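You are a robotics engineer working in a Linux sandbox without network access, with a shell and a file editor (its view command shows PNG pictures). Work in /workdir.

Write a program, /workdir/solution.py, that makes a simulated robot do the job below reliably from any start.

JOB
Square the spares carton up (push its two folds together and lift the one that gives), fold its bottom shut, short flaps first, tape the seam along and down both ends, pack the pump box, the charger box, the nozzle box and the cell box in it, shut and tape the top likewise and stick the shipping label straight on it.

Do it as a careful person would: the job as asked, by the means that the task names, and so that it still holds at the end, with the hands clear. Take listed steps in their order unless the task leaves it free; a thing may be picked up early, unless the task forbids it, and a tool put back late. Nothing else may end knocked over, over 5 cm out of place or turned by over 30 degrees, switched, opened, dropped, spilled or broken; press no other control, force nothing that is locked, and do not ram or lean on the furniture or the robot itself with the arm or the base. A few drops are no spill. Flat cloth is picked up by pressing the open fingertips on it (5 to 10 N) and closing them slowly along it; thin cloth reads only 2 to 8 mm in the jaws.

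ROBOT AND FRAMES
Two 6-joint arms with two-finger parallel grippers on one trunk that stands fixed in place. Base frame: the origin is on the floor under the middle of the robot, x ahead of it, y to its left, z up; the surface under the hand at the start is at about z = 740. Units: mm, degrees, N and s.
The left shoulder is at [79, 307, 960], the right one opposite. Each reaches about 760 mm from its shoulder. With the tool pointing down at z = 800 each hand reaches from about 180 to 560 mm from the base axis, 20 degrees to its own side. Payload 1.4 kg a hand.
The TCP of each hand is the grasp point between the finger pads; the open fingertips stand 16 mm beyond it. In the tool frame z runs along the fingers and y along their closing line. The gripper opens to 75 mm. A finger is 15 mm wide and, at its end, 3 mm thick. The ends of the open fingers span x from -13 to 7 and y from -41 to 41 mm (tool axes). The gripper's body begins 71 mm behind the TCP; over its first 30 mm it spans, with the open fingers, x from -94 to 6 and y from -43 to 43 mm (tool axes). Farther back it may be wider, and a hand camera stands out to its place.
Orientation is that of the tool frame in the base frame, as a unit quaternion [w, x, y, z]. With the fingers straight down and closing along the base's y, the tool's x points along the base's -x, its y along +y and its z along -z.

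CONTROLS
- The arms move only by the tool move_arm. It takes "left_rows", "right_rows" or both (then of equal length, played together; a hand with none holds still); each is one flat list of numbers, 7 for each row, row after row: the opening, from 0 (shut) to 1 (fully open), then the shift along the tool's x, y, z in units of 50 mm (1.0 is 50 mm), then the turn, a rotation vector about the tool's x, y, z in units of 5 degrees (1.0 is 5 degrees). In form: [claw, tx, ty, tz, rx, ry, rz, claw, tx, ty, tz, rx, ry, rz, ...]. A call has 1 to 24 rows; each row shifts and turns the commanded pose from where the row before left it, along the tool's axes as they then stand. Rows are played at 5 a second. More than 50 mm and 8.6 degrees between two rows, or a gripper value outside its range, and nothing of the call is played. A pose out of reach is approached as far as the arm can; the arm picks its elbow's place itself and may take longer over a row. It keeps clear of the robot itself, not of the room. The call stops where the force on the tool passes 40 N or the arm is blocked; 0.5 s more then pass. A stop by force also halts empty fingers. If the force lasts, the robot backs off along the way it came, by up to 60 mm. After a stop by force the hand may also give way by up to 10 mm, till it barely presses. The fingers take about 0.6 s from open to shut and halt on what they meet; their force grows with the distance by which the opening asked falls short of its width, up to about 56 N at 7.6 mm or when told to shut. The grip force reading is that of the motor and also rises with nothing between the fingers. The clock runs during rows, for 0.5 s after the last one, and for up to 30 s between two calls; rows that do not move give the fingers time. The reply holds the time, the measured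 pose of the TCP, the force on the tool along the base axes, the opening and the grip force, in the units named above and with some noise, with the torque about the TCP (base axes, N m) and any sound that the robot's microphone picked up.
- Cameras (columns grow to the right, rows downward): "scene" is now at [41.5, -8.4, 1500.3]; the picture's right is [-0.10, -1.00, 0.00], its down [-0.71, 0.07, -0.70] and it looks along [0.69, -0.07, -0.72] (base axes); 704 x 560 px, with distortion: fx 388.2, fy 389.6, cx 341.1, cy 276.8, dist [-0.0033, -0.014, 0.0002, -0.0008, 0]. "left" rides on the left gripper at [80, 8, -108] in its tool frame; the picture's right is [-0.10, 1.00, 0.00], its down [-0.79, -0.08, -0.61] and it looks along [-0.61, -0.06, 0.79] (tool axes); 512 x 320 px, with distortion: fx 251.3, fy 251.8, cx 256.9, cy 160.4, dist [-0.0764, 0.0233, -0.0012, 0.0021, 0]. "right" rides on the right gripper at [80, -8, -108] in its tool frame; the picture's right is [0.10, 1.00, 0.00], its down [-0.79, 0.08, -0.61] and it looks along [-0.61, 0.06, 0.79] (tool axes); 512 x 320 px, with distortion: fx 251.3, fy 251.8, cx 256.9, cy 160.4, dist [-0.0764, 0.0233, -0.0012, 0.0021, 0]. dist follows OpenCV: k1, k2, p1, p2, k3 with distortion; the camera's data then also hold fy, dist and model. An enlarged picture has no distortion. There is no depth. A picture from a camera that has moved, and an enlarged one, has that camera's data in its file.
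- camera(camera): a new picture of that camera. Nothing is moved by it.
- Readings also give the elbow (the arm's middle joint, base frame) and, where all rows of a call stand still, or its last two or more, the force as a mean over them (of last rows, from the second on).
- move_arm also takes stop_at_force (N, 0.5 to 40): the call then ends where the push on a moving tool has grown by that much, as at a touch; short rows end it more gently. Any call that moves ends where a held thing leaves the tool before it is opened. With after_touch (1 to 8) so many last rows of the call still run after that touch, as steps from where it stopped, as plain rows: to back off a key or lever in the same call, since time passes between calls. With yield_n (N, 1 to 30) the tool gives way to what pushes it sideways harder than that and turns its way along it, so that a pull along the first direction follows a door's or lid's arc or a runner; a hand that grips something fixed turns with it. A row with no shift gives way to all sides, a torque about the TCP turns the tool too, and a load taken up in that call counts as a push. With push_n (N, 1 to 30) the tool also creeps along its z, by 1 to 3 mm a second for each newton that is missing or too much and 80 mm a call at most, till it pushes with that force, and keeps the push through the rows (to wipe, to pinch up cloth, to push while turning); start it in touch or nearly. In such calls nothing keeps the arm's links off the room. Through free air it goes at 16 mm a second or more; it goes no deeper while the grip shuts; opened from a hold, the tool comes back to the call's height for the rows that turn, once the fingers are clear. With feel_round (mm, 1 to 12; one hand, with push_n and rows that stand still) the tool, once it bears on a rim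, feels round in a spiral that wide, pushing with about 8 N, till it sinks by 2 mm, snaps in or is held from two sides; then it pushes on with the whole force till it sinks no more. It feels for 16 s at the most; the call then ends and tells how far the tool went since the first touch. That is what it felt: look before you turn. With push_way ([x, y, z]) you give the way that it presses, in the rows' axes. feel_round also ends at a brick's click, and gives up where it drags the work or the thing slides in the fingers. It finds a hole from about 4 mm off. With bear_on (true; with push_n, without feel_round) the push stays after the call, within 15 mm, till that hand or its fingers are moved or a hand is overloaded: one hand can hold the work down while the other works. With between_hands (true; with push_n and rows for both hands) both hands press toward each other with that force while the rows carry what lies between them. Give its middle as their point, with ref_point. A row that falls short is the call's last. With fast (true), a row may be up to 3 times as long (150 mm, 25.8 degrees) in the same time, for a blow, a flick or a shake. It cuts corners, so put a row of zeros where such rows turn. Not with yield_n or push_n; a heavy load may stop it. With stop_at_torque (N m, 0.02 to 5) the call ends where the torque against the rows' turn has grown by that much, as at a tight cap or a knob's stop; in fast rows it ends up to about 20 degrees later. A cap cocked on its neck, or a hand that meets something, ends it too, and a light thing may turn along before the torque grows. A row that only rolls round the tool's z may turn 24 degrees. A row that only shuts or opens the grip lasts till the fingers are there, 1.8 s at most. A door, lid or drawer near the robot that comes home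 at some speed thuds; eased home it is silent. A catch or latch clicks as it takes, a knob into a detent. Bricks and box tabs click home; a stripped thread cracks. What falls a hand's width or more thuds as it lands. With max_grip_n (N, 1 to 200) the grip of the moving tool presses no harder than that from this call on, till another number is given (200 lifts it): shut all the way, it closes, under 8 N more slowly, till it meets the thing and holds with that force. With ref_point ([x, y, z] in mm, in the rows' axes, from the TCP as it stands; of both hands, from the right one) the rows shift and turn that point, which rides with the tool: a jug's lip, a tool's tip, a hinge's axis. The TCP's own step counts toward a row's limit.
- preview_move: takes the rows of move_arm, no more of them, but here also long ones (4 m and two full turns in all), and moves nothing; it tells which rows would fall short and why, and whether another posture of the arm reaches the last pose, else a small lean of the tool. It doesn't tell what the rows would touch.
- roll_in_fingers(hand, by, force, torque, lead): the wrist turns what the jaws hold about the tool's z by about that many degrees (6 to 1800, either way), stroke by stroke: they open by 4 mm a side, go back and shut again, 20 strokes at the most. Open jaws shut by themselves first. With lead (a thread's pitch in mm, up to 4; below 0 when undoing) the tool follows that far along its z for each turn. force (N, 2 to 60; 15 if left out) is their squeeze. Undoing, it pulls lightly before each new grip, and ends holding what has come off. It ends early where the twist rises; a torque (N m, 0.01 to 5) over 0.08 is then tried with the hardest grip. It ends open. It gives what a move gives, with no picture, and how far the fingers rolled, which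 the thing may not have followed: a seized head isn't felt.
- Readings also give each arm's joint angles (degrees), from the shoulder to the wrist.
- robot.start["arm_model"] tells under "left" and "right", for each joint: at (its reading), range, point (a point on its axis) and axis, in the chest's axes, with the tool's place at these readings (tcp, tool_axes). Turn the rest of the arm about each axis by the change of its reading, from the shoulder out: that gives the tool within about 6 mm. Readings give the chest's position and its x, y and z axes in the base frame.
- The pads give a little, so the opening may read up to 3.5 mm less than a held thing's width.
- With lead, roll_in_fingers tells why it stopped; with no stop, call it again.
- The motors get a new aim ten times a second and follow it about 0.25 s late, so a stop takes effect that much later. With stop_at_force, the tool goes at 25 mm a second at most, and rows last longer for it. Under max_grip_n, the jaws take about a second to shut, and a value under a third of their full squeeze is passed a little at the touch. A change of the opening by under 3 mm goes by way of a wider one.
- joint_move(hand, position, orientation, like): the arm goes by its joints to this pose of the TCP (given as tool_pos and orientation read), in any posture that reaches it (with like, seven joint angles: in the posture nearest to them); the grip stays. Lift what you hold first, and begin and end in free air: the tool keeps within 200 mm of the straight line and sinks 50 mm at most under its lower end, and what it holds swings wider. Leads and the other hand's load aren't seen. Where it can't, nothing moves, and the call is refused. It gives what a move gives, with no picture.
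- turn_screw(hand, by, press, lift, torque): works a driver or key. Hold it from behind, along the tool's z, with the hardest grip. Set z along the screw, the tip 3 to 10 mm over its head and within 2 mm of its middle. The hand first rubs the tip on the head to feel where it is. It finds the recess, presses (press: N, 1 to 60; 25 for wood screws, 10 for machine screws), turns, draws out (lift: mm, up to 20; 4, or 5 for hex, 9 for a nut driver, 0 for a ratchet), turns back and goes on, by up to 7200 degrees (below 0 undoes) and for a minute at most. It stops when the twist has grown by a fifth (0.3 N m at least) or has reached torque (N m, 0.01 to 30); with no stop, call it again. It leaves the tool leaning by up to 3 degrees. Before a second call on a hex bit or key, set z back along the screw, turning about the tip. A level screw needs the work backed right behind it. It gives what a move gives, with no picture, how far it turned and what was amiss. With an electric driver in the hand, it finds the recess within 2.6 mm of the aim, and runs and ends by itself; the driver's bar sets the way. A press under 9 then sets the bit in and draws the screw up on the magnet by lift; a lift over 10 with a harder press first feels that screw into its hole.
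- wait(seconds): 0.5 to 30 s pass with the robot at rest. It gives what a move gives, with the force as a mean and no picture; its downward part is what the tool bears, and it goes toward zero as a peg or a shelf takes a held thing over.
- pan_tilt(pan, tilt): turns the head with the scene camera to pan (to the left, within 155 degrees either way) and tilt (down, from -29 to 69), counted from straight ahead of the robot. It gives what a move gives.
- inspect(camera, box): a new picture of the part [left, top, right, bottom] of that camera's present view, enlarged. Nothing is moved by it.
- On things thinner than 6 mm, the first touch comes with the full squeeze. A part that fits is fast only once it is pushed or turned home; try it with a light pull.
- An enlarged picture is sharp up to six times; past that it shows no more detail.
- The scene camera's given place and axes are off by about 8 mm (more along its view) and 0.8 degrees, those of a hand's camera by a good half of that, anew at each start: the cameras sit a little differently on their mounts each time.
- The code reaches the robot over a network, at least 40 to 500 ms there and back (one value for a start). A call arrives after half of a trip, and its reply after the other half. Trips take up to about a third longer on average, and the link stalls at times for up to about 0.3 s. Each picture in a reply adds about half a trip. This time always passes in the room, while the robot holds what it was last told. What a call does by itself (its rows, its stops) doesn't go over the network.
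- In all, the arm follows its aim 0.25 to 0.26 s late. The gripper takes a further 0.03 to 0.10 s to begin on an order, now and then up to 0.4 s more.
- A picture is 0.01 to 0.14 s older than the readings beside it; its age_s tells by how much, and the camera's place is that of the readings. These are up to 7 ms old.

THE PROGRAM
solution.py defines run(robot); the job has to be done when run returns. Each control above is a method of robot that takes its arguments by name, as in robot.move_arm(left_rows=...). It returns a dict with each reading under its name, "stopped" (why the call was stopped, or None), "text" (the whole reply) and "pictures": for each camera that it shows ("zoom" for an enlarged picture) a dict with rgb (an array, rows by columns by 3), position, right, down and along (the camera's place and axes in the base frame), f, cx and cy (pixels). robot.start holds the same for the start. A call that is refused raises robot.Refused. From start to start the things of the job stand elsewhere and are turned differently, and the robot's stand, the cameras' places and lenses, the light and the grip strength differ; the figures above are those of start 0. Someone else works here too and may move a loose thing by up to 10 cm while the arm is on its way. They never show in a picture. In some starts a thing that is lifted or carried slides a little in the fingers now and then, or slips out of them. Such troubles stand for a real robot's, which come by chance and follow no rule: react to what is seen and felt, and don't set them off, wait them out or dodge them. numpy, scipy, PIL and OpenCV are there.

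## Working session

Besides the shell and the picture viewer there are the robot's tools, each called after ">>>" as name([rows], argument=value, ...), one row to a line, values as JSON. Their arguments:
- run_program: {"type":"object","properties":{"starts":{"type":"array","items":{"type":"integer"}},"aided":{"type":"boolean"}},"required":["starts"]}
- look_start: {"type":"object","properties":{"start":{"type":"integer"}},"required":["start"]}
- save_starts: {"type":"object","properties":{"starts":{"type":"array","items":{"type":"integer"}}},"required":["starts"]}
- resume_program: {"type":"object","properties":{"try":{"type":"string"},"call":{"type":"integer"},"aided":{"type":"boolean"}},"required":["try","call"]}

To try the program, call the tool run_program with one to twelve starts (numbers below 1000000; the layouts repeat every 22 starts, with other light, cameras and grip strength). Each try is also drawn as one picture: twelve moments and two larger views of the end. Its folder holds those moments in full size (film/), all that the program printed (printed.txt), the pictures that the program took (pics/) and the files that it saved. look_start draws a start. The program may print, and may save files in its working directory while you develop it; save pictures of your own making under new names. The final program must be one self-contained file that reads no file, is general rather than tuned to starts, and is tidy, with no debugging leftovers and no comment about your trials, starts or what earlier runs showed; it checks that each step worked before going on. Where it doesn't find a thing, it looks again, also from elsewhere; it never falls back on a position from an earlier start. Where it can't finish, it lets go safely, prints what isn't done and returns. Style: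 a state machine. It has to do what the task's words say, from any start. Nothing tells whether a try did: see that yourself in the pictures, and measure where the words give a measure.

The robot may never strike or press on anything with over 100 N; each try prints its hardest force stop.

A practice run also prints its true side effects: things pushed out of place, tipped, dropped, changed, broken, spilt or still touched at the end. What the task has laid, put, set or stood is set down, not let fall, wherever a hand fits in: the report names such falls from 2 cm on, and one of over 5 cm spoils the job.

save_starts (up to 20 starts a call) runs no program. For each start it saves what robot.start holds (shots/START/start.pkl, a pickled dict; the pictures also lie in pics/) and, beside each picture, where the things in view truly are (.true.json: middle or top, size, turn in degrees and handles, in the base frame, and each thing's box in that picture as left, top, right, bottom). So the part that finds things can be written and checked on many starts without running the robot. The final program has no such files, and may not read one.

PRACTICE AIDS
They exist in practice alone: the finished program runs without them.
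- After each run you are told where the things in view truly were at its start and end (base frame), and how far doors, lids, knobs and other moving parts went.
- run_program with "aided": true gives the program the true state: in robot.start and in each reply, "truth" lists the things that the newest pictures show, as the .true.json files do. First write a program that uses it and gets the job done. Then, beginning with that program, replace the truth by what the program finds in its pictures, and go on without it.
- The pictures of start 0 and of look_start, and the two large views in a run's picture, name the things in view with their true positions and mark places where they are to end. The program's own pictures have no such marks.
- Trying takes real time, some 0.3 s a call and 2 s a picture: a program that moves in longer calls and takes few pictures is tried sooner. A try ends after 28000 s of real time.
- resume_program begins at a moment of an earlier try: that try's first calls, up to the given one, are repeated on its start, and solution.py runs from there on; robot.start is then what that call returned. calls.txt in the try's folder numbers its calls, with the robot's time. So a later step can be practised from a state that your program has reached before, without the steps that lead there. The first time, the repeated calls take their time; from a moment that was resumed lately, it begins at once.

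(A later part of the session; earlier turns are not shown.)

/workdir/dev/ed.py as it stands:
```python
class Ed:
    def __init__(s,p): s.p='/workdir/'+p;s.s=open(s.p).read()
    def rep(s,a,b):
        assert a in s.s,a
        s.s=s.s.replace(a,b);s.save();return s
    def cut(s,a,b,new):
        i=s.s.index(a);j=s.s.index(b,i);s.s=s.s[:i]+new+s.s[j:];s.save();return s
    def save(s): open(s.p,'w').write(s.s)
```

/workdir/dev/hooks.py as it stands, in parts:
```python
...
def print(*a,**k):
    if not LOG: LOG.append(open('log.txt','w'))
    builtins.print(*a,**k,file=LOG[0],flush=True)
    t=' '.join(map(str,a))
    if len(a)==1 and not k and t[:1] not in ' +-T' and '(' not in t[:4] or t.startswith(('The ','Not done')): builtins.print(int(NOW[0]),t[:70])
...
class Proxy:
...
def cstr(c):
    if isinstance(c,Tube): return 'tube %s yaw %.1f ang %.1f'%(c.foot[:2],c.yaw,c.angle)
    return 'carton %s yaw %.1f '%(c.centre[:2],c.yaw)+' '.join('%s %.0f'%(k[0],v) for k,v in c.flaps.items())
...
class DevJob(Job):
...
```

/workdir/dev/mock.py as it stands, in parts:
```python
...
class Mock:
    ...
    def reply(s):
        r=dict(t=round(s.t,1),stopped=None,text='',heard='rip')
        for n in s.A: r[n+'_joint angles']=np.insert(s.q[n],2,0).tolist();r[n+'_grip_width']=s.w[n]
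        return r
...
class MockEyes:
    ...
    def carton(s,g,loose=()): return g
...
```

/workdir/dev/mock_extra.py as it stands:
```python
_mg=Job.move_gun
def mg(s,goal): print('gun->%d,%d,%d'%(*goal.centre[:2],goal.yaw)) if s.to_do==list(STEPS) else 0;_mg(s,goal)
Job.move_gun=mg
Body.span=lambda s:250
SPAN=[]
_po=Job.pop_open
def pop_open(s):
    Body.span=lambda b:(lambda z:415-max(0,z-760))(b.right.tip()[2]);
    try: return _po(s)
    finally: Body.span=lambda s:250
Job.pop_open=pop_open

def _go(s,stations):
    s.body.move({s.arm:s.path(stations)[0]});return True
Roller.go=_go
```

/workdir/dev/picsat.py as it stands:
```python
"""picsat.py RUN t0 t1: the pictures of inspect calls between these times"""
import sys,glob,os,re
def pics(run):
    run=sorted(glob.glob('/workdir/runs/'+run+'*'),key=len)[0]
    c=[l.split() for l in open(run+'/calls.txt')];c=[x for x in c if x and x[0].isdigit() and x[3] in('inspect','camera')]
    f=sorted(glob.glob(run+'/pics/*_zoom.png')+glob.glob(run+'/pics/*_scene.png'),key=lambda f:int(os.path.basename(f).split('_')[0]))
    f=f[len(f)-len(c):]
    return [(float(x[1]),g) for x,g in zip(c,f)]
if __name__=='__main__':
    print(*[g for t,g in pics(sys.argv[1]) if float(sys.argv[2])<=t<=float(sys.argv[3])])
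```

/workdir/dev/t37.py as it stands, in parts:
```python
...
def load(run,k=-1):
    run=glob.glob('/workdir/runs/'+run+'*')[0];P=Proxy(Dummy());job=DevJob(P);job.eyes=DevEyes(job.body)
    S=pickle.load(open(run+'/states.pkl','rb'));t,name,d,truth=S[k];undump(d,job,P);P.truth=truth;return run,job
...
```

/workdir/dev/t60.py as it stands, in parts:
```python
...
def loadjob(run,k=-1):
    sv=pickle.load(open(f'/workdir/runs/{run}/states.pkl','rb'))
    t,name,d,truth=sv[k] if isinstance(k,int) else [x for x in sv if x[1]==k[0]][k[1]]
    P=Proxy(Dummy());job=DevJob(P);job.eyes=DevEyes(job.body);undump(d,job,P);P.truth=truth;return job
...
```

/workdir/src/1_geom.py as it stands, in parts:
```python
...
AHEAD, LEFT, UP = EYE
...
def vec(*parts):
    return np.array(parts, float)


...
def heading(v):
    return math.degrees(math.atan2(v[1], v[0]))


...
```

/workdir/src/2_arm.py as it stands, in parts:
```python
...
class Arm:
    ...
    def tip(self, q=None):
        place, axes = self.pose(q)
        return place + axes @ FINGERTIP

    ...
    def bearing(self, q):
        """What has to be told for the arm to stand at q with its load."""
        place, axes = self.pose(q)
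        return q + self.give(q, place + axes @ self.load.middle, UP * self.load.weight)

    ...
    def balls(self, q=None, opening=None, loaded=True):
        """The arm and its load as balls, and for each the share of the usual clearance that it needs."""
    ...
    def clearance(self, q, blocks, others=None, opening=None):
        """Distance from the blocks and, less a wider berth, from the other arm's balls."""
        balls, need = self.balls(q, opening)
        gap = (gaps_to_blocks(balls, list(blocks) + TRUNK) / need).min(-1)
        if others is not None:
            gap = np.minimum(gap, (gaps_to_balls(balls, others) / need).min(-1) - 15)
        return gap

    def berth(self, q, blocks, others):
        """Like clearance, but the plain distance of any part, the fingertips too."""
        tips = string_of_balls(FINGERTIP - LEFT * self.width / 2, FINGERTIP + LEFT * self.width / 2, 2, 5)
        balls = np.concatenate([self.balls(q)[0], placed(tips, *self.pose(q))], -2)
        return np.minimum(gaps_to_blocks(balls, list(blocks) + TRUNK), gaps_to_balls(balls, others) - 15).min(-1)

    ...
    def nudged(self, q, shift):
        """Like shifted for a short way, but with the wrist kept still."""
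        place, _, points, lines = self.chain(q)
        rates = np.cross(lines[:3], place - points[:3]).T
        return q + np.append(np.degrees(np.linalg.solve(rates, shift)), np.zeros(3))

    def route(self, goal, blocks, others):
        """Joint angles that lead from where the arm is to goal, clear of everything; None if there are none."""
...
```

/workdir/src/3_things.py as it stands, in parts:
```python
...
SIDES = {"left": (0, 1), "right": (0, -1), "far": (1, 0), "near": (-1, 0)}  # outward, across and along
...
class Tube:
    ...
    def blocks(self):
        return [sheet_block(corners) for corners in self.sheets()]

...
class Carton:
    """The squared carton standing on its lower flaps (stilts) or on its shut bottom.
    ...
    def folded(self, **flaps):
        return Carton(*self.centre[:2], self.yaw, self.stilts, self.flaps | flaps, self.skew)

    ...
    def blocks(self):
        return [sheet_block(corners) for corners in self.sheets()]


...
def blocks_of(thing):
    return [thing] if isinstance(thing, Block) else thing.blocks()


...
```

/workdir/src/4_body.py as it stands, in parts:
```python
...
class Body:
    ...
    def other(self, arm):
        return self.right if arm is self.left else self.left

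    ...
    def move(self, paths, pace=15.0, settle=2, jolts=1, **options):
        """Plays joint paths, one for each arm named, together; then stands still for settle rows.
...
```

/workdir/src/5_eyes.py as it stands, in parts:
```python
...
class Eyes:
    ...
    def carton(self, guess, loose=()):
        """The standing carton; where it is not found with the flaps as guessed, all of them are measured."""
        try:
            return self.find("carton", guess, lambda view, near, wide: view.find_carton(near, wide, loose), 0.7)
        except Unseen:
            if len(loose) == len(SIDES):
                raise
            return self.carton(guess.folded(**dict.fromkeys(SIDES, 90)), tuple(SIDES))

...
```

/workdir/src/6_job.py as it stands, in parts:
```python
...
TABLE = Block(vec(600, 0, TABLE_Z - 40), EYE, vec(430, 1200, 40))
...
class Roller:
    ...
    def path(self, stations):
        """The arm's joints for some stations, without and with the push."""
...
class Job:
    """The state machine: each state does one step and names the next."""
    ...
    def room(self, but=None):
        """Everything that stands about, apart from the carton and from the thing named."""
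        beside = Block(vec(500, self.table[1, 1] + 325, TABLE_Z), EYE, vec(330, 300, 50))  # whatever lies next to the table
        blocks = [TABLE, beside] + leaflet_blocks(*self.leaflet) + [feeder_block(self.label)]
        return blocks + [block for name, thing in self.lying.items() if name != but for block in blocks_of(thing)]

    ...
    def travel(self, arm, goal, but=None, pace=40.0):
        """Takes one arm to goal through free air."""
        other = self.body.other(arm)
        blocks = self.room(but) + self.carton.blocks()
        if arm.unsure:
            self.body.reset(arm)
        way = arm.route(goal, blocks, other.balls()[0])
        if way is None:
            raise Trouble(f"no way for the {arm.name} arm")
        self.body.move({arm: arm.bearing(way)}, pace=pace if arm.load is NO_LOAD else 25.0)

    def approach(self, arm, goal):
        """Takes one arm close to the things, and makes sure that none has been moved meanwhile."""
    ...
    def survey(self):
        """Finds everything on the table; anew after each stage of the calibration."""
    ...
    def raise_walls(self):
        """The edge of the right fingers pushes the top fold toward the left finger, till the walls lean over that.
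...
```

```bash
cd /workdir && sed -i 's/view.find_carton(near, wide, loose), 0.7)/view.find_carton(near, wide, loose), 0.65)/' src/5_eyes.py; grep -H "!! stop" runs/104*/log.txt | grep -v "start349\|start338" | sed 's/runs.104_start//; s/.log.txt:/ /' | sed 's/stopped in row//; s/the force on the tool passed/F/' | cut -c1-170; grep "force on" runs/104_start349/log.txt | cut -c1-220; sed -n '/== raise_walls 3/,/== overbend/p' runs/104_start332/log.txt | cut -c1-210; grep -B4 -A3 "something is in" runs/104_start338/log.txt runs/104_start340/log.txt | cut -c14-200;  grep -B4 -A12 "not between" runs/104_start341/log.txt | cut -c1-200
```

```text
330 == fetch_gun 816 red[544 -650 13]   !! stop 834.7  8 (right hand): the held thing left the tool; the commanded  [0.0, -0.1, 0.7] [-1.0, 1.5, 0.2]
330   !! stop 1783.7  3 (left hand): the held thing left the tool; the commanded p [-4.7, 6.3, 2.3] [-0.3, 0.0, -0.3]
330   !! stop 1784.6  2 (left hand): the held thing left the tool; the commanded p [0.4, -1.0, -0.6] [-0.4, -0.9, -0.3]
330   !! stop 1939.1  4 (left hand): the arm was blocked (hand on something outsid [-0.4, -0.9, 1.5] [-2.2, -1.3, 3.6]
331   !! stop 720.9  3 (right hand): the held thing left the tool; the commanded  [-0.4, 0.3, 0.6] [0.4, 1.5, 1.6]
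331   !! stop 1780.9  3 (left hand): the held thing left the tool; the commanded p [-2.6, 1.2, 1.7] [0.6, 0.4, -0.5]
331   !! stop 1825.2  3 (right hand): the held thing left the tool; the commanded  [0.5, -0.1, 0.0] [-0.1, -1.0, -0.6]
332   !! stop 450.4  5 (left hand): F its limit at 40  [-0.2, 0.5, 2.1] [-0.4, -1.3, -0.2]
332   !! stop 460.3  3 (left hand): F its limit at 40  [0.7, 1.0, -0.2] [-0.4, -1.3, 1.0]
332   !! stop 463.7  6 (left hand): F its limit at 40  [1.6, -0.6, -0.7] [-0.4, -0.6, 0.6]
332   !! stop 811.6  3 (right hand): the held thing left the tool; the commanded  [0.7, -0.1, -0.6] [0.8, 1.6, 1.9]
332   !! stop 1814.9  3 (right hand): the held thing left the tool; the commanded  [-0.5, 0.2, -0.2] [0.1, 0.1, -0.1]
333   !! stop 429.8  3 (right hand): the held thing left the tool; the commanded  [0.5, -0.1, -0.3] [-0.8, -2.5, -0.6]
333   !! stop 430.9  2 (right hand): the held thing left the tool; the commanded  [1.0, -0.8, -0.3] [0.5, -2.2, 1.3]
333   !! stop 635.4  3 (right hand): the held thing left the tool; the commanded  [0.5, -0.2, 0.4] [-0.6, 1.6, 1.1]
333   !! stop 636.3  2 (right hand): the held thing left the tool; the commanded  [0.1, 0.0, -0.1] [-0.5, 0.8, 0.1]
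333   !! stop 1608.9  3 (left hand): the held thing left the tool; the commanded p [0.1, -1.4, 1.5] [0.7, -0.5, 0.5]
333   !! stop 1609.9  2 (left hand): the held thing left the tool; the commanded p [0.3, 0.1, -0.8] [0.2, -0.7, 0.8]
333   !! stop 1610.9  3 (left hand): the held thing left the tool; the commanded p [3.5, -3.7, -1.2] [0.5, 0.9, -0.1]
333   !! stop 1611.9  2 (left hand): the held thing left the tool; the commanded p [0.0, 0.2, 1.4] [-0.3, 0.0, -0.1]
333   !! stop 1648.5  3 (right hand): the held thing left the tool; the commanded  [0.6, -0.1, -1.1] [-0.2, -0.9, 0.5]
333   !! stop 1649.5  2 (right hand): the held thing left the tool; the commanded  [-0.2, -0.3, -0.6] [0.1, 0.7, 0.5]
333   !! stop 1650.6  2 (right hand): the held thing left the tool; the commanded  [-0.7, 0.4, 0.2] [-0.9, 0.4, -0.3]
333   !! stop 1651.6  2 (right hand): the held thing left the tool; the commanded  [-0.4, 0.9, 0.3] [0.6, 1.1, 0.3]
334   !! stop 561.2  5 (left hand): F its limit at 40  [0.4, 1.6, 0.2] [-1.1, -0.9, -2.3]
336   !! stop 683.6  3 (left hand): the held thing left the tool; the commanded p [3.4, -2.5, 1.1] [0.0, -0.1, 0.9]
336   !! stop 725.6  3 (right hand): the held thing left the tool; the commanded  [-0.6, 0.1, 0.1] [0.7, 1.7, 2.3]
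336   !! stop 727.0  2 (right hand): the held thing left the tool; the commanded  [0.7, -0.7, -0.4] [0.5, 0.8, 0.5]
336   !! stop 728.5  2 (right hand): the held thing left the tool; the commanded  [0.2, -0.3, 0.0] [-0.2, 0.0, 0.2]
337   !! stop 452.7  3 (right hand): the held thing left the tool; the commanded  [0.5, 0.6, -0.4] [1.8, -1.1, -0.4]
337   !! stop 679.4  3 (right hand): the held thing left the tool; the commanded  [-0.7, -0.4, 0.1] [0.7, 1.5, 3.8]
337   !! stop 682.9  3 (right hand): the held thing left the tool; the commanded  [0.6, 0.1, 0.2] [-2.0, 1.4, 2.7]
337   !! stop 683.9  2 (right hand): the held thing left the tool; the commanded  [-0.1, 0.1, -0.1] [-0.7, -0.4, 2.8]
337   !! stop 684.8  1 (right hand): the held thing left the tool; the commanded  [0.2, 0.1, -0.1] [-1.6, 1.7, 0.3]
337   !! stop 1667.3  3 (left hand): the held thing left the tool; the commanded p [-2.5, 0.3, 0.8] [0.5, 0.2, 0.0]
337   !! stop 1668.2  2 (left hand): the held thing left the tool; the commanded p [-6.4, 4.3, 0.7] [-0.2, 0.4, -0.3]
337   !! stop 1669.1  1 (left hand): the held thing left the tool; the commanded p [-1.2, 1.1, 0.7] [-0.7, -0.1, 0.7]
339   !! stop 697.5  3 (left hand): the held thing left the tool; the commanded p [-4.4, 3.0, 0.1] [-0.3, 0.0, -1.1]
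339   !! stop 739.4  3 (right hand): the held thing left the tool; the commanded  [0.2, 0.7, -0.2] [0.0, 0.4, 0.2]
339   !! stop 740.4  1 (right hand): the held thing left the tool; the commanded  [0.0, -0.2, 0.5] [1.2, -1.0, 2.6]
339   !! stop 742.0  3 (right hand): the held thing left the tool; the commanded  [-0.5, -1.1, 0.9] [-0.4, 0.6, 0.1]
339   !! stop 743.7  3 (right hand): the held thing left the tool; the commanded  [0.2, -0.2, -0.2] [0.5, 0.5, 0.5]
339   !! stop 745.1  4 (right hand): the held thing left the tool; the commanded  [0.4, 0.4, -0.2] [6.5, -0.1, 0.7]
339   !! stop 1926.0  4 (right hand): the held thing left the tool; the commanded  [0.6, -0.6, -1.0] [-4.5, 0.8, 2.0]
339   !! stop 1927.8  3 (right hand): the held thing left the tool; the commanded  [1.2, -0.1, -0.5] [0.7, -0.3, -0.9]
339   !! stop 1929.5  3 (right hand): the held thing left the tool; the commanded  [0.4, 1.1, 0.6] [0.2, -0.3, -0.3]
339   !! stop 1931.2  3 (right hand): the held thing left the tool; the commanded  [0.3, 0.5, -0.5] [0.5, 0.4, -0.2]
339   !! stop 1932.6  3 (right hand): the held thing left the tool; the commanded  [0.6, 0.0, -0.2] [0.5, 1.8, 3.6]
340   !! stop 1708.2  3 (right hand): the held thing left the tool; the commanded  [0.1, -0.6, 0.0] [0.7, 1.6, 3.0]
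341   !! stop 731.5  3 (left hand): the held thing left the tool; the commanded p [0.6, -2.1, 2.5] [0.2, -0.2, -1.0]
341   !! stop 777.9  3 (right hand): the held thing left the tool; the commanded  [-0.4, 0.4, -0.1] [0.0, 1.9, 3.4]
341   !! stop 2013.8  3 (right hand): the held thing left the tool; the commanded  [-0.5, -0.6, 0.2] [-1.7, 1.1, 3.4]
341   !! stop 2017.2  3 (right hand): the held thing left the tool; the commanded  [-0.1, 0.0, 0.7] [-0.2, 0.3, 1.1]
== fetch_gun 2608 red(-15 1 1)   !! stop 2628.5 stopped in row 16 (right hand): the force on the tool passed its limit at 4 [-0.4, -0.7, 0.1] [-2.1, 3.8, -0.9]
== raise_walls 387   plan raise_walls r 0.01 (87,88)-(-92,66) l 5.47 (-116,42)-(-97,27)
raise_walls: the cell is in the way
  plan ferry l 0.58 (-79,74)-(30,74)
== raise_walls 425   plan raise_walls r 0.01 (87,88)-(-92,66) l 1.00 (-46,39)-(-71,27)
  !! stop 450.4 stopped in row 5 (left hand): the force on the tool passed its limit at 40  [-0.2, 0.5, 2.1] [-0.4, -1.3, -0.2]
  !! stop 460.3 stopped in row 3 (left hand): the force on the tool passed its limit at 40  [0.7, 1.0, -0.2] [-0.4, -1.3, 1.0]
  !! stop 463.7 stopped in row 6 (left hand): the force on the tool passed its limit at 40  [1.6, -0.6, -0.7] [-0.4, -0.6, 0.6]
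raise_walls: stopped in row 6 (left hand): the force on the tool passed its limit at 40 N (the readings are from after the stop); the commanded pose is now the measured one
== square 482   missing ['carton']
  see tube [ 488.5 -225.4] yaw -2.8 ang 19.9 err [0 3 0 1]
  see tube [ 488.5 -225.6] yaw -2.8 ang 19.9 err [-1  2  0  1]
== raise_walls 482   plan raise_walls r 0.01 (87,88)-(-92,66) l 1.01 (-48,39)-(-73,27)
raise_walls: the charger is in the way
  plan ferry l 2.85 (16,44)-(-60,44)
== raise_walls 523   plan raise_walls l 0.52 (-76,45)-(-69,27) r 0.05 (87,88)-(-92,66)
== square 580   see tube [ 485.9 -248.1] yaw -2.5 ang 55.1 err [-1  1  0  2]
== overbend 580   plan overbend l 0.56 (-74,45)-(-67,27) r 0.08 (54,23)-(59,43)
t338/log.txt-== pack 1283   see carton [ 417.9 -270. ] yaw -4.7 l 0 r 0 f 0 n 0 err [-1 -3  0  0  0 -1 -1]
t338/log.txt-cha(-1 -2 0)   plan ferry l 0.40 (-70,44)-(0,44)
t338/log.txt-== pack 1317   see carton [ 418.  -270.2] yaw -4.7 l 0 r 0 f 0 n 0 err [-1 -3  0  0  0 -1 -1]
t338/log.txt-cha(0 -1 0)   plan in r 1.52 (-4,88)-(-4,88)
t338/log.txt:pack: something is in the way inside the carton
t338/log.txt-== pack 1365   see carton [ 418.1 -270.1] yaw -4.9 l 0 r 0 f 0 n 0 err [ 0 -3  0  0  0 -1 -1]
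t338/log.txt-cha(0 -1 1)   plan in r 1.52 (-4,88)-(-4,88)
t338/log.txt-== make_room 1427   see carton [ 418.  -270.1] yaw -4.6 l 0 r 0 f 0 n 0 err [-1 -3  0  0  0 -1 -1]

t340/log.txt-== pack 1104   see carton [ 417.9 -152.8] yaw 1.7 l 0 r 0 f 0 n 0 err [-4  0  0  0  0  0 -1]
t340/log.txt-pum(-3 -2 -0)   plan ferry l 0.75 (-132,89)-(156,89)
t340/log.txt-== pack 1132   see carton [ 417.7 -152.6] yaw 1.5 l 0 r 0 f 0 n 0 err [-5  0  0  0  0  0 -1]
t340/log.txt-pum(-3 -1 -1)   plan in r 0.92 (1,77)-(1,77)
t340/log.txt:pack: something is in the way inside the carton
t340/log.txt-== pack 1182   see carton [ 417.9 -153.2] yaw 1.8 l 0 r 0 f 0 n 0 err [-4  0  0  0  0  0 -1]
t340/log.txt-pum(-3 -1 -1)   plan in r 0.93 (1,77)-(1,77)
t340/log.txt-== centre_pump 1249   see carton [ 417.6 -152.8] yaw 1.6 l 0 r 0 f 0 n 0 err [-5  0  0  0  0  0 -1]
  plan carry l 0.76 (-80,11)-(-111,22) r 0.26 (78,18)-(81,20)
== pack 1337   see carton [ 414.7 -150.7] yaw 2.2 l 0 r 0 f 0 n 0 err [-8  1  0  0  0  0 -1]
pum(-8 1 -0)   plan ferry l 0.16 (134,89)-(160,89)
== pack 1372   see carton [ 414.3 -150.8] yaw 2.5 l 0 r 0 f 0 n 0 err [-8  1  0  0  0  0 -1]
pum(-8 1 -0) pack: the pump is not between the fingers
== pack 1412   missing ['pump']
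pum(-8 1 0)   see carton [ 414.2 -150.4] yaw 2.5 l 0 r 0 f 0 n 0 err [-8  2  1  0  0  0 -1]
pum(-8 2 0)   plan drag_box l 0.06 (-88,75)-(-40,79)
== pack 1443 pum(-8 1 0)   see carton [ 414.6 -150.6] yaw 2.3 l 0 r 0 f 0 n 0 err [-8  1  0  0  0  0 -1]
pum(-8 1 1)   plan in r 0.90 (2,77)-(2,77)
== centre_pump 1501   see carton [ 414.4 -150.9] yaw 2.6 l 0 r 0 f 0 n 0 err [-8  1  1  0  0  0 -1]
  packed pum(-8 0 -0)
== make_room 1501   see carton [ 414.  -150.5] yaw 2.4 l 0 r 0 f 0 n 0 err [-8  2  0  0  0  0 -1]
  plan in r 1.37 (2,88)-(2,88)
== pack 1554   see carton [ 415.7 -150.7] yaw 2.1 l 0 r 0 f 0 n 0 err [-8  1  0  0  0  0 -1]
cha(-8 1 0)   plan ferry l 0.16 (-2,74)-(-30,74)
== pack 1587   see carton [ 415.3 -151. ] yaw 2.4 l 0 r 0 f 0 n 0 err [-8  1  0  0  0  0 -1]
```

```bash
cd /workdir && export OMP_NUM_THREADS=1 OPENBLAS_NUM_THREADS=1; awk '$2>425 && $2<470' runs/104_start332/calls.txt | tr '\n' ';' | cut -c1-900; echo; python dev/picsat.py 104_start332 425 484; grep -B3 -A3 "stop 561" runs/104_start334/log.txt | cut -c1-200;  awk '$2>540 && $2<570' runs/104_start334/calls.txt | tr '\n' ';'; cat > /tmp/a.py <<'E'
exec(open('/workdir/dev/t60.py').read().split("\nif __name__=='__main__':\n    job")[0])
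P=builtins.print
class Stop(Exception): pass
def eng(s,plans,*a,**k):
    for arm,p in plans.items():
        if arm.name=='left':
            P(arm.name,p.cost)
            for q,q2,t in zip(p.free,p.pressing,p.touches): P('   ',q,q2-q,t.point,{n:round(float(arm.clearance(q,blocks_of(th),opening=0))) for n,th in s.lying.items()},round(float(arm.clearance(q,[TABLE],opening=0))))
    raise Stop()
DevJob.engage=eng
sv=pickle.load(open('/workdir/runs/104_start332/states.pkl','rb'))
for i,x in enumerate(sv):
    if x[1]=='raise_walls' and 420<x[0]<430:
        job=loadjob('104_start332',i)
        P({n:(t.centre,heading(t.axes[:,0])) for n,t in job.lying.items()})
        try: job.raise_walls()
        except Stop: pass
E
python /tmp/a.py
```

```text
261 425.2 s move_arm;262 425.3 s inspect;263 432.9 s move_arm;264 433.0 s inspect;265 438.9 s move_arm;266 440.8 s move_arm;267 440.9 s inspect;268 443.2 s move_arm;269 444.7 s move_arm;270 446.8 s move_arm;271 448.8 s move_arm;272 450.4 s move_arm;273 451.3 s joint_move;274 452.1 s joint_move;275 453.4 s move_arm;276 455.5 s move_arm;277 457.3 s move_arm;278 459.2 s move_arm;279 460.3 s move_arm;280 461.1 s joint_move;281 462.0 s joint_move;282 463.7 s move_arm;283 464.6 s joint_move;284 465.4 s joint_move;285 466.3 s joint_move;286 467.1 s joint_move;287 469.4 s move_arm;

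/workdir/runs/104_start332/pics/302_zoom.png /workdir/runs/104_start332/pics/305_zoom.png /workdir/runs/104_start332/pics/308_zoom.png /workdir/runs/104_start332/pics/335_zoom.png /workdir/runs/104_start332/pics/336_zoom.png /workdir/runs/104_start332/pics/337_zoom.png
== square 527 pum(-2 -1 -1) noz(-4 -2 -1) cha(-3 -2 -0) cel(-2 -1 -1)
  see tube [ 340.4 -147.2] yaw 11.9 ang 16.0 err [-2  1  0 -2]
== raise_walls 527   plan raise_walls l 1.11 (-49,39)-(-62,29) r 0.00 (101,87)-(-78,66)
  !! stop 561.2 stopped in row 5 (left hand): the force on the tool passed its limit at 40  [0.4, 1.6, 0.2] [-1.1, -0.9, -2.3]
== square 603   see tube [ 364.3 -253.9] yaw 10.9 ang 57.9 err [-5 -1  0  2]
== overbend 603   plan overbend l 0.71 (-104,39)-(-99,32) r 0.13 (47,18)-(72,43)
== square 684   see tube [ 364.8 -254.2] yaw 10.0 ang 94.0 err [-3  0  0  0]
281 542.8 s move_arm;282 544.6 s move_arm;283 545.1 s inspect;284 549.1 s move_arm;285 549.6 s inspect;286 552.4 s move_arm;287 554.5 s move_arm;288 556.8 s move_arm;289 559.2 s move_arm;290 561.2 s move_arm;291 562.4 s joint_move;292 563.5 s joint_move;293 565.0 s move_arm;294 567.3 s move_arm;295 569.4 s move_arm;{'gun': (array([ 544. , -601.9,  769. ]), 11.561807614320754), 'charger': (array([525.1, -37.4, 757. ]), 16.538850520861427), 'nozzle': (array([480.6,  87.6, 754. ]), 74.37104110511453), 'pump': (array([584.9,  99.4, 757. ]), 29.384093960463616), 'cell': (array([368. , 102.3, 751. ]), -150.0)}
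left 0.9958600163319559
    [ 37.8  47.3 111.5 -29.6  84.4  47.2] [ 0.6  0.7  0.2  1.2 -0.9  0. ] [453.3 -64.4 743.8] {'gun': 139, 'charger': 15, 'nozzle': 35, 'pump': 72, 'cell': 61} 16
    [ 37.8  47.3 111.5 -29.6  84.4  47.2] [ 0.6  0.7  0.2  1.2 -0.9  0. ] [453.3 -64.4 743.8] {'gun': 139, 'charger': 15, 'nozzle': 35, 'pump': 72, 'cell': 61} 16
    [ 37.8  47.3 111.5 -29.6  84.4  47.2] [ 0.6  0.7  0.2  1.2 -0.9  0. ] [453.3 -64.4 743.8] {'gun': 139, 'charger': 15, 'nozzle': 35, 'pump': 72, 'cell': 61} 16
    [ 39.5  47.8 108.9 -27.7  85.7  48.3] [ 0.6  0.2 -0.1 -0.2 -1.2  0.2] [452.6 -79.6 747.6] {'gun': 139, 'charger': 23, 'nozzle': 50, 'pump': 81, 'cell': 74} 28
    [ 38.   51.8 100.1 -21.7  73.6  47.1] [ 0.6 -0.2 -0.3 -1.2 -1.1  0.4] [ 451.5 -104.9  751.8] {'gun': 152, 'charger': 19, 'nozzle': 57, 'pump': 79, 'cell': 82} 31
    [40.6 55.4 84.1  0.4 76.3 48.1] [ 0.6 -0.2 -0.3 -1.4 -1.2  0.4] [ 450.5 -127.4  752.5] {'gun': 157, 'charger': 23, 'nozzle': 87, 'pump': 101, 'cell': 117} 45
    [ 42.4  55.8  91.1 -17.6  77.   50.2] [ 0.6 -0.2 -0.3 -1.3 -1.   0.4] [ 449.5 -149.9  752.7] {'gun': 150, 'charger': 22, 'nozzle': 93, 'pump': 112, 'cell': 125} 32
    [ 44.4  58.9  94.8 -34.7  78.2  51.8] [ 0.6 -0.2 -0.3 -1.1 -1.   0.3] [ 448.5 -172.4  752.6] {'gun': 145, 'charger': 23, 'nozzle': 100, 'pump': 123, 'cell': 106} 13
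    [ 40.7  62.5  88.7 -31.1  64.1  49.7] [ 0.6 -0.2 -0.3 -1.  -0.6  0.3] [ 448.6 -170.9  752.1] {'gun': 162, 'charger': 5, 'nozzle': 79, 'pump': 113, 'cell': 101} 12
```

```bash
cd /workdir && export OMP_NUM_THREADS=1 OPENBLAS_NUM_THREADS=1; python dev/build.py RECOVER=6 LOOKS=False MAXREP=12 && (timeout 280 python dev/mock.py 19 12 > /tmp/m8.txt 2>&1 & timeout 280 python dev/mock.py 4 13 > /tmp/m2.txt 2>&1; wait); grep -h "calls\|: \|done" /tmp/m8.txt /tmp/m2.txt | cut -c1-160; grep -h "plan" /tmp/m8.txt /tmp/m2.txt | awk '{m=0; for(i=1;i<=NF;i++) if($i ~ /^[0-9]+\.[0-9]+$/ && $i>m) m=$i; if(m>2) print}' | cut -c1-120
```

```text
19 [ 394. -210.] 1816s 703calls 89cpu pop 0:0.7/1.7 <tape: no way for left arm> TROUBLE fold_short loop
12 [ 420. -150.] 1707s 632calls 95cpu <stand: cell> <The job is done.>
13 [ 420. -150.] 1190s 444calls 79cpu ferry:99.0 <pack: cell> ferry:99.0 <pack: cell> ferry:99.0 <pack: cell> ferry:99.0 <pack: nozzle> ferry:99.0 <pack: nozzle
4 [ 340. -180.] 1703s 634calls 148cpu pop 34:0.9/1.6 <pop_open: gun> <gun->415,-626,0> pop 34:0.9/2.0 :0.3/2.0 <The job is done.>
```

View /workdir/runs/104_start341/film.png

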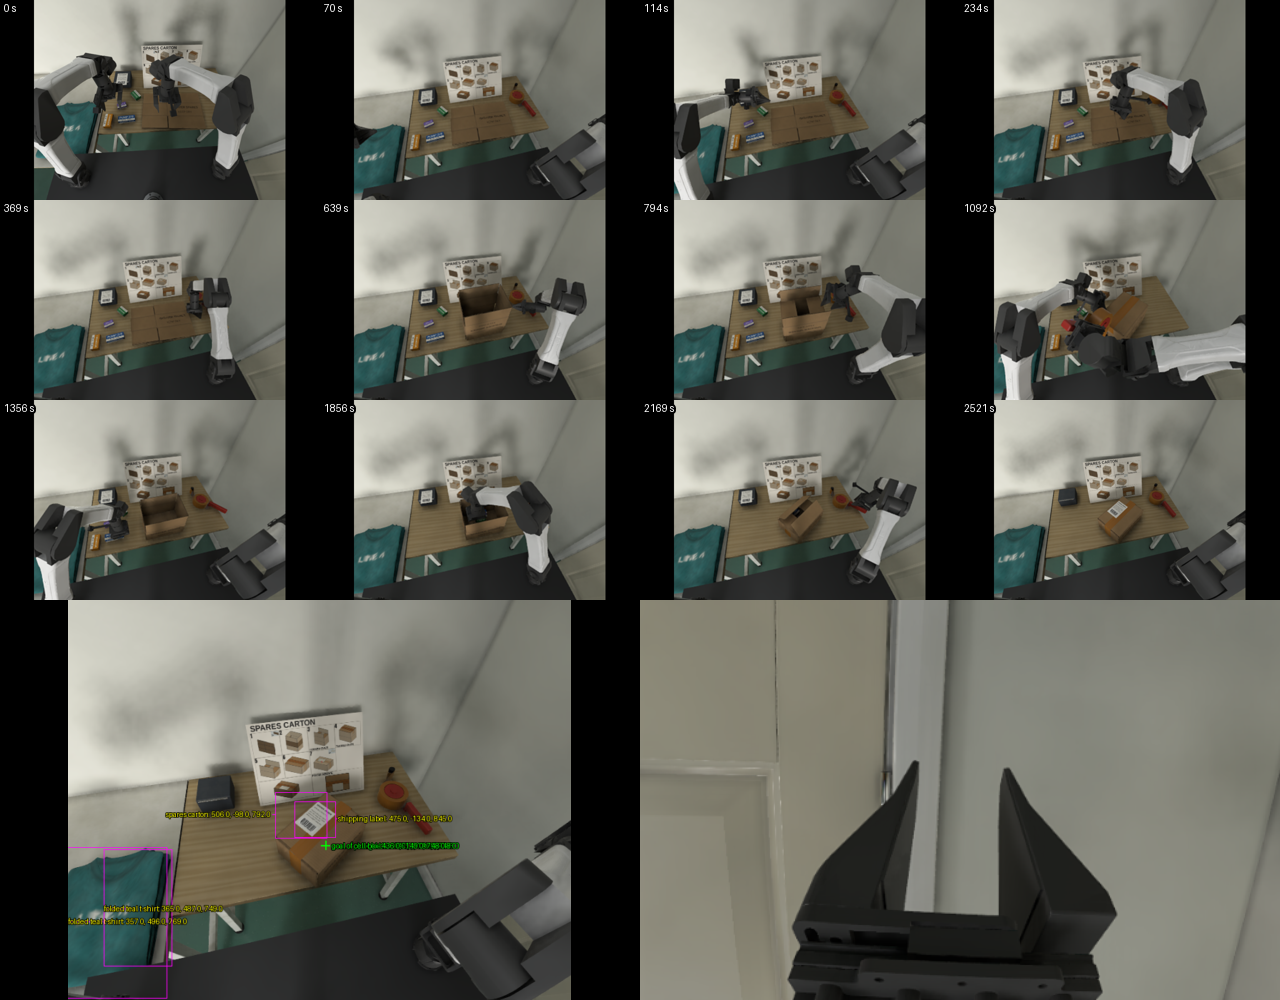

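```bash
cd /workdir && export OMP_NUM_THREADS=1 OPENBLAS_NUM_THREADS=1; cat dev/mock.py; (timeout 280 python dev/mock.py 19 > /tmp/m8.txt 2>&1 & timeout 280 python dev/mock.py 13 > /tmp/m2.txt 2>&1; wait); tail -n 22 /tmp/m8.txt | cut -c1-170; grep -n "99\|way" /tmp/m2.txt | head -5; tail -n 32 /tmp/m2.txt | cut -c1-170
```

```text
"""kinematic mock: python3 mock.py layouts... ; uses ../solution.py (dev build)"""
import sys,json,pickle,os,time,io,contextlib
os.chdir('/tmp');exec(compile(open('/workdir/solution.py').read(),'solution.py','exec'))
def layout(s):
    d={}
    for cam in ('left','right','scene'):
        T=json.load(open(f'/workdir/shots/{s}/pics/000_{cam}.true.json'));T=T['things'] if isinstance(T,dict) else T
        d.update({t['name']:t for t in T})
    f=f'/workdir/runs/039_start{s+22}/log.pkl'
    if os.path.exists(f): d.update(pickle.load(open(f,'rb'))['truth'])
    tb=true_carton(type('P',(),dict(truth={k:dict(v,at=0) for k,v in d.items()}))(),Tube(0,0,0,0))
    sh=d.get('folded teal t-shirt',dict(centre=[257,446]))['centre'];sx=round((sh[0]-7)/50)*50+7;sy=round((sh[1]+4)/50)*50-4
    d.setdefault('carton leaflet',dict(name='carton leaflet',centre=[sx+382,sy-631,873],yaw=-90))
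    d.setdefault('red tape gun',dict(name='red tape gun',centre=[tb.foot[0]+69+(60 if s==8 else 0),tb.foot[1]-406,769],yaw=10))
    return d,tb
class Mock:
    class Refused(Exception): pass
    def __init__(s,lay):
        s.A={n:Arm(n) for n in('left','right')};st=pickle.load(open(f'/workdir/shots/{lay}/start.pkl','rb'))
        s.q={n:np.delete(np.array(st[n+'_joint angles']),2) for n in s.A};s.w={n:75. for n in s.A};s.t=0;s.held={n:False for n in s.A};s.truth,s.tube=layout(lay);s.start=s.reply();s.start['truth']=list(s.truth.values())
    def reply(s):
        r=dict(t=round(s.t,1),stopped=None,text='',heard='rip')
        for n in s.A: r[n+'_joint angles']=np.insert(s.q[n],2,0).tolist();r[n+'_grip_width']=s.w[n]
        return r
    def move_arm(s,**k):
        for n,A in s.A.items():
            if n+'_rows' in k:
                p,R=A.pose(s.q[n]);rows=np.reshape(k[n+'_rows'],(-1,7));assert len(rows)<=24
                for r in rows:
                    assert np.linalg.norm(r[1:4])<=1 and np.linalg.norm(r[4:])*5<=8.6 and 0<=r[0]<=1,r
                    p=p+R@r[1:4]*50;R=R@rotation_of(r[4:]*5)
                s.q[n]=A.joints(p,R);s.w[n]=r[0]*75 if r[0] else (s.w[n]-26 if 'max_grip_n' in k else s.w[n] if s.held[n] else 0);s.held[n]=not r[0] and(s.held[n] or 'max_grip_n' in k)
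                if 'max_grip_n' in k and not r[0]: pass
        s.t+=len(rows)*.2+.7;return s.reply()
    def wait(s,seconds): s.t+=seconds;return s.reply()
    def __getattr__(s,k): return lambda **kw:s.reply()
class MockEyes:
    def __init__(s,body):
        s.body=body;s.T=body.robot.r.truth;s.sightings=[];s.wide=type('W',(),dict(place=vec(41,-8,1500)))
    def xy(s,n,d=0): return (*s.T[n]['centre'][:2],s.T[n]['yaw']+d)
    def table(s):
        x,y,yaw=s.xy('carton leaflet',90);x-=100;return (x,y,yaw),np.array([[x-345,y-460],[x,y+455]])
    def label(s,g): return label_block(*s.xy('shipping label',90))
    def carton(s,g,loose=()): return g
    def tube(s,g): return g or s.body.robot.r.tube
    def missing(s,things): return []
    def taped(s,c): return True
    def grip_on_gun(s,a): return TAPING_GRIP
    def still_there(s,c): return False
    def box(s,n,g,but=()): return g or box_block(n,*s.xy(n+' box'))
    def stuck_label(s,c): return Block(c.top+c.across*LABEL_ASIDE,yawed(c.yaw-90),vec(57,38,0))
    def packed_box(s,n,g,c): return g
    def gun(s,g): return g or Gun(*s.xy('red tape gun'))
    def sight(s,arm,on=False): s.sightings.append((on,));return True
    def calibrate(s): return 30
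if os.path.exists('/workdir/dev/mock_extra.py'): exec(open('/workdir/dev/mock_extra.py').read())
def go(lay):
    P=Proxy(Mock(lay));job=DevJob(P);job.eyes=MockEyes(job.body);state=job.start;job.sink=lambda *a:True;out=[];t0=time.time();job.trace=lambda *a:None;job.mock=True
    job.note=(lambda w,p:(max(x.cost for x in p.values())>1.6 or w in('drag',os.environ.get('W'))) and out.append('%s:%s'%(w,'/'.join('%.1f'%min(x.cost,99) for x in sorted(p.items(),key=lambda i:i[0].name) for x in x[1:])))) if len(LAYS)>1 else job.note
    globals()['print']=builtins.print
    if len(LAYS)>1: globals()['print']=lambda *a,**k:out.append('<'+' '.join(map(str,a)).replace(' is in the way','').replace('the ','')+'>')
    try:
        for _ in range(150):
            if not state or state.__name__==UNTIL: break
            if job.visits[state.__name__]>14: raise Trouble('loop')
            state=job.step(state)
    except (Trouble,Halt) as e: out.append('TROUBLE %s %s'%(state.__name__,e))
    __import__('builtins').print(lay,job.spot,'%ds %dcalls %.0fcpu'%(P.t,P.n,time.time()-t0),' '.join(out),flush=True)
LAYS=[int(a) for a in sys.argv[1:]] or list(range(22))
if __name__=='__main__':
    if len(LAYS)==1: go(LAYS[0])
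    else:
        import multiprocessing as mp
        with mp.Pool(2) as p: p.map(go,LAYS,1)
  plan in r 1.44 (2,88)-(1,88)
  plan ferry l 0.86 (0,59)-(-30,59)
  plan in r 1.48 (1,88)-(1,88)
  plan in r 0.97 (1,76)-(1,76)
  plan ferry l 0.42 (-90,59)-(-30,59)
  plan in r 1.08 (2,79)-(1,79)
  plan ferry l 0.21 (-94,59)-(-30,59)
  plan in r 0.96 (2,79)-(1,79)
  plan fold_pair l 0.07 (-86,8)-(-91,53) r 0.13 (64,21)-(77,55)
  plan fold_pair l 0.05 (-85,45)-(-92,53) r 0.09 (83,45)-(79,55)
  plan fold_pair l 0.05 (-85,45)-(-92,53) r 0.09 (83,45)-(79,55)
  plan fold_pair l 0.05 (-85,45)-(-92,53) r 0.09 (83,45)-(79,55)
  plan fold_pair l 0.05 (-85,45)-(-92,53) r 0.09 (83,45)-(79,55)
  plan fold_pair l 0.05 (-85,45)-(-92,53) r 0.09 (83,45)-(79,55)
  plan fold_pair l 0.05 (-85,45)-(-92,53) r 0.09 (83,45)-(79,55)
  plan fold_pair l 0.05 (-85,45)-(-92,53) r 0.09 (83,45)-(79,55)
  plan fold_pair l 0.05 (-85,45)-(-92,53) r 0.09 (83,45)-(79,55)
  plan fold_pair l 0.05 (-85,45)-(-92,53) r 0.09 (83,45)-(79,55)
  plan fold_pair l 0.05 (-85,45)-(-92,53) r 0.09 (83,45)-(79,55)
  plan fold_pair l 0.05 (-85,45)-(-92,53) r 0.09 (83,45)-(79,55)
  plan fold_pair l 0.05 (-85,45)-(-92,53) r 0.09 (83,45)-(79,55)
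19 [ 394. -210.] 1816s 703calls 36cpu TROUBLE fold_short loop
14:  plan carry l 0.99 (-66,11)-(-105,27) r 0.26 (78,18)-(85,22)
22:pack: the cell is in the way
25:pack: the cell is in the way
28:pack: the cell is in the way
31:pack: the nozzle is in the way
  plan in r 0.90 (1,77)-(1,77)
  plan in r 1.41 (1,88)-(2,88)
  plan drag_box l 0.14 (-24,69)-(-54,67)
  plan drag_box l 0.14 (-24,69)-(-54,67)
  plan drag_box l 0.14 (-24,69)-(-54,67)
  plan ferry l 1000000.40 (88,74)-(0,74)
pack: the cell is in the way
  plan ferry l 1.13 (-5,89)-(144,89)
  plan ferry l 1000000.27 (88,74)-(-29,74)
pack: the cell is in the way
  plan ferry l 1.14 (144,89)-(144,89)
  plan ferry l 1000000.27 (88,74)-(-29,74)
pack: the cell is in the way
  plan ferry l 1.14 (144,89)-(144,89)
  plan ferry l 1000000.27 (88,74)-(-29,74)
pack: the nozzle is in the way
  plan ferry l 0.41 (-16,89)-(-15,89)
  plan ferry l 1000000.27 (88,74)-(-29,74)
pack: the nozzle is in the way
  plan ferry l 0.44 (0,74)-(0,74)
  plan ferry l 1000000.27 (88,74)-(-29,74)
pack: the nozzle is in the way
  plan ferry l 0.44 (0,74)-(0,74)
  plan ferry l 1000000.27 (88,74)-(-29,74)
pack: no way to bring the charger box nearer
  plan ferry l 1000000.27 (88,74)-(-29,74)
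pack: no way to bring the charger box nearer
  plan ferry l 1000000.27 (88,74)-(-29,74)
pack: no way to bring the charger box nearer
  plan ferry l 1000000.27 (88,74)-(-29,74)
pack: no way to bring the charger box nearer
13 [ 420. -150.] 1190s 444calls 31cpu TROUBLE pack loop
```

```bash
cd /workdir && export OMP_NUM_THREADS=1 OPENBLAS_NUM_THREADS=1; python - <<'E'
import sys;sys.path.insert(0,'dev')
from ed import Ed
e=Ed('dev/mock.py')
e.rep('''    def wait(s,seconds)''','''    def joint_move(s,hand,position,orientation,like): s.q[hand]=np.delete(np.array(like),2);return s.reply()
    def wait(s,seconds)''')
e.rep('''    globals()['print']=builtins.print
''','''    globals()['print']=builtins.print
    def engage(plans,away=(),but=None):
        Job.engage(job,plans,away,but)
        if but: t=next(iter(plans.values())).touches;job.lying[but]=job.lying[but]._replace(centre=job.lying[but].centre+t[-1].point-t[0].point);out.append('drag')
    job.engage=engage
    def travel(arm,goal,*a,**k):
        try: Job.travel(job,arm,goal,*a,**k)
        except Trouble:
            bl=job.room()+job.carton.blocks();o=job.body.other(arm).balls()[0]
            builtins.print('NOWAY',lay,[f.name for f in traceback.extract_stack()[-5:-1]],arm.read,goal,[(arm.berth(q,bl,o+vec(0,0,999,0)),arm.berth(q,[],o)) for q in (arm.read,goal)],cstr(job.carton));raise
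    job.travel=travel
''')
E
(timeout 280 python dev/mock.py 19 > /tmp/m8.txt 2>&1 & timeout 280 python dev/mock.py 13 > /tmp/m2.txt 2>&1; wait); grep -B6 -A6 NOWAY /tmp/m8.txt | cut -c1-270; tail -n 2 /tmp/m8.txt; sed -n 14,40p /tmp/m2.txt | cut -c1-170; tail -n 1 /tmp/m2.txt
```

```text
  plan engage l 0.12 (-51,54)-(-51,54)
  plan engage r 0.11 (55,54)-(55,54)
  plan engage l 0.06 (-83,9)-(-72,9) r 0.24 (66,26)-(77,32)
  plan engage l 0.12 (-98,14)-(-69,48) r 0.05 (46,16)-(56,39)
  plan engage l 0.04 (-48,54)-(-48,54)
  plan engage l 0.55 (-97,39)-(-97,39)
NOWAY 19 ['tape', 'engage', 'engage', 'approach'] [59.1 36.5 75.8 46.4 95.3  8.3] [38.2 36.7 68.3 38.4 48.9 15.9] [(np.float64(0.78985595703125), np.float64(92.68699645996094)), (np.float64(44.500244140625), np.float64(102.13802832462162))] carton [ 394. -210.] yaw 41.0
tape: no way for the left arm
  plan engage l 0.04 (-46,19)-(-58,19) r 0.23 (75,34)-(68,32)
  plan engage l 0.12 (-88,7)-(-103,4) r 0.65 (65,15)-(71,20)
  plan engage l 0.80 (-66,11)-(-105,27) r 0.62 (68,18)-(75,22)
  plan in r 0.97 (1,77)-(1,77)
  plan in r 1.44 (2,88)-(1,88)
The job is done.
19 [ 394. -210.] 1641s 614calls 62cpu 
  plan engage l 0.99 (-66,11)-(-105,27) r 0.26 (78,18)-(85,22)
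  plan ferry l 1.09 (-29,89)-(-27,89)
  plan in r 0.90 (1,77)-(1,77)
  plan in r 1.41 (1,88)-(2,88)
  plan engage l 0.14 (-24,69)-(-54,67)
  plan ferry l 0.45 (-91,44)-(-30,44)
  plan in r 1.50 (1,88)-(1,88)
  plan in r 0.90 (2,76)-(1,76)
  plan ferry l 0.37 (6,74)-(-29,74)
  plan in r 1.01 (2,79)-(1,79)
  plan ferry l 0.10 (-5,89)-(-114,89)
  plan in r 0.90 (1,79)-(2,79)
  plan engage l 0.07 (-79,8)-(-76,67) r 0.14 (73,21)-(91,45)
  plan engage l 0.11 (-51,54)-(-51,54)
  plan engage r 0.11 (55,54)-(55,54)
  plan engage l 0.10 (-88,16)-(-88,16) r 0.08 (84,32)-(84,32)
  plan engage l 0.12 (-94,21)-(-68,58) r 0.09 (57,24)-(66,39)
  plan engage l 0.03 (-53,54)-(-53,54)
  plan engage l 0.69 (-107,38)-(-107,38)
  plan label l 0.38 (0,23)-(0,23)
  plan stick l 0.54 (-52,23)-(-52,23) r 0.01 (20,79)-(20,79)
  plan engage r 0.01 (20,79)-(20,79)
  plan engage r 0.01 (-53,79)-(-52,79)
The job is done.
13 [ 420. -150.] 1703s 632calls 49cpu drag
13 [ 420. -150.] 1703s 632calls 49cpu drag
```

```bash
cd /workdir && export OMP_NUM_THREADS=1 OPENBLAS_NUM_THREADS=1; python - <<'E'
import sys;sys.path.insert(0,'dev')
from ed import Ed
e=Ed('src/6_job.py')
e.rep('''        """Takes one arm to goal through free air."""''','''        """Takes one arm to goal through free air; where it is hemmed in, it rises a little first."""''')
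e.rep('''        way = arm.route(goal, blocks, other.balls()[0])
        if way is None:
            raise''','''        way = arm.route(goal, blocks, other.balls()[0])
        if way is None and arm.berth(arm.read, blocks, other.balls()[0]) < 15:
            self.body.move({arm: arm.bearing(arm.nudged(arm.read, UP * 30))}, pace=10.0)
            way = arm.route(goal, blocks, other.balls()[0])
        if way is None:
            raise''')
e=Ed('dev/mock.py')
e.rep('''cstr(job.carton));raise''','''cstr(job.carton),[(i,round(float(arm.berth(arm.read,[b],o+vec(0,0,999,0))))) for i,b in enumerate(bl)],list(job.lying),arm.tip(),arm.width);raise''')
E
python dev/build.py RECOVER=6 LOOKS=False MAXREP=12; cp src/6_job.py /tmp/6.py; cat > /tmp/a.py <<'E'
exec(open('/workdir/dev/mock.py').read().split("LAYS=[")[0])
P=Proxy(Mock(19));job=DevJob(P);job.eyes=MockEyes(job.body);job.survey()
job.carton=Carton(394,-210,41,True).folded(**dict.fromkeys(SIDES,90))
A=job.left;A.width=75;q=vec(59.1,36.5,75.8,46.4,95.3,8.3);bl=job.room()+job.carton.blocks()
builtins.print([(i,round(float(A.berth(q,[b],np.array([[0,0,9999,1.]]))))) for i,b in enumerate(bl)],list(job.lying),A.tip(q),job.carton.top)
E
python /tmp/a.py;  (timeout 280 python dev/mock.py 19 > /tmp/m8.txt 2>&1 & timeout 280 python dev/mock.py 15 > /tmp/m2.txt 2>&1; wait); grep -B2 -A2 NOWAY /tmp/m8.txt /tmp/m2.txt | cut -c1-370; tail -qn 2 /tmp/m8.txt /tmp/m2.txt
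```

```text
[(0, 93), (1, 93), (2, 93), (3, 93), (4, 93), (5, 93), (6, 93), (7, 93), (8, 93), (9, 93), (10, 93), (11, -1), (12, 93), (13, 3), (14, 0), (15, 1), (16, 93), (17, 25), (18, 37)] ['gun', 'pump', 'charger', 'nozzle', 'cell'] [ 314.3 -104.9  882.7] [ 394.  -210.   929.2]
The job is done.
19 [ 394. -210.] 1671s 620calls 56cpu 
The job is done.
15 [ 420. -200.] 1698s 631calls 35cpu drag
```

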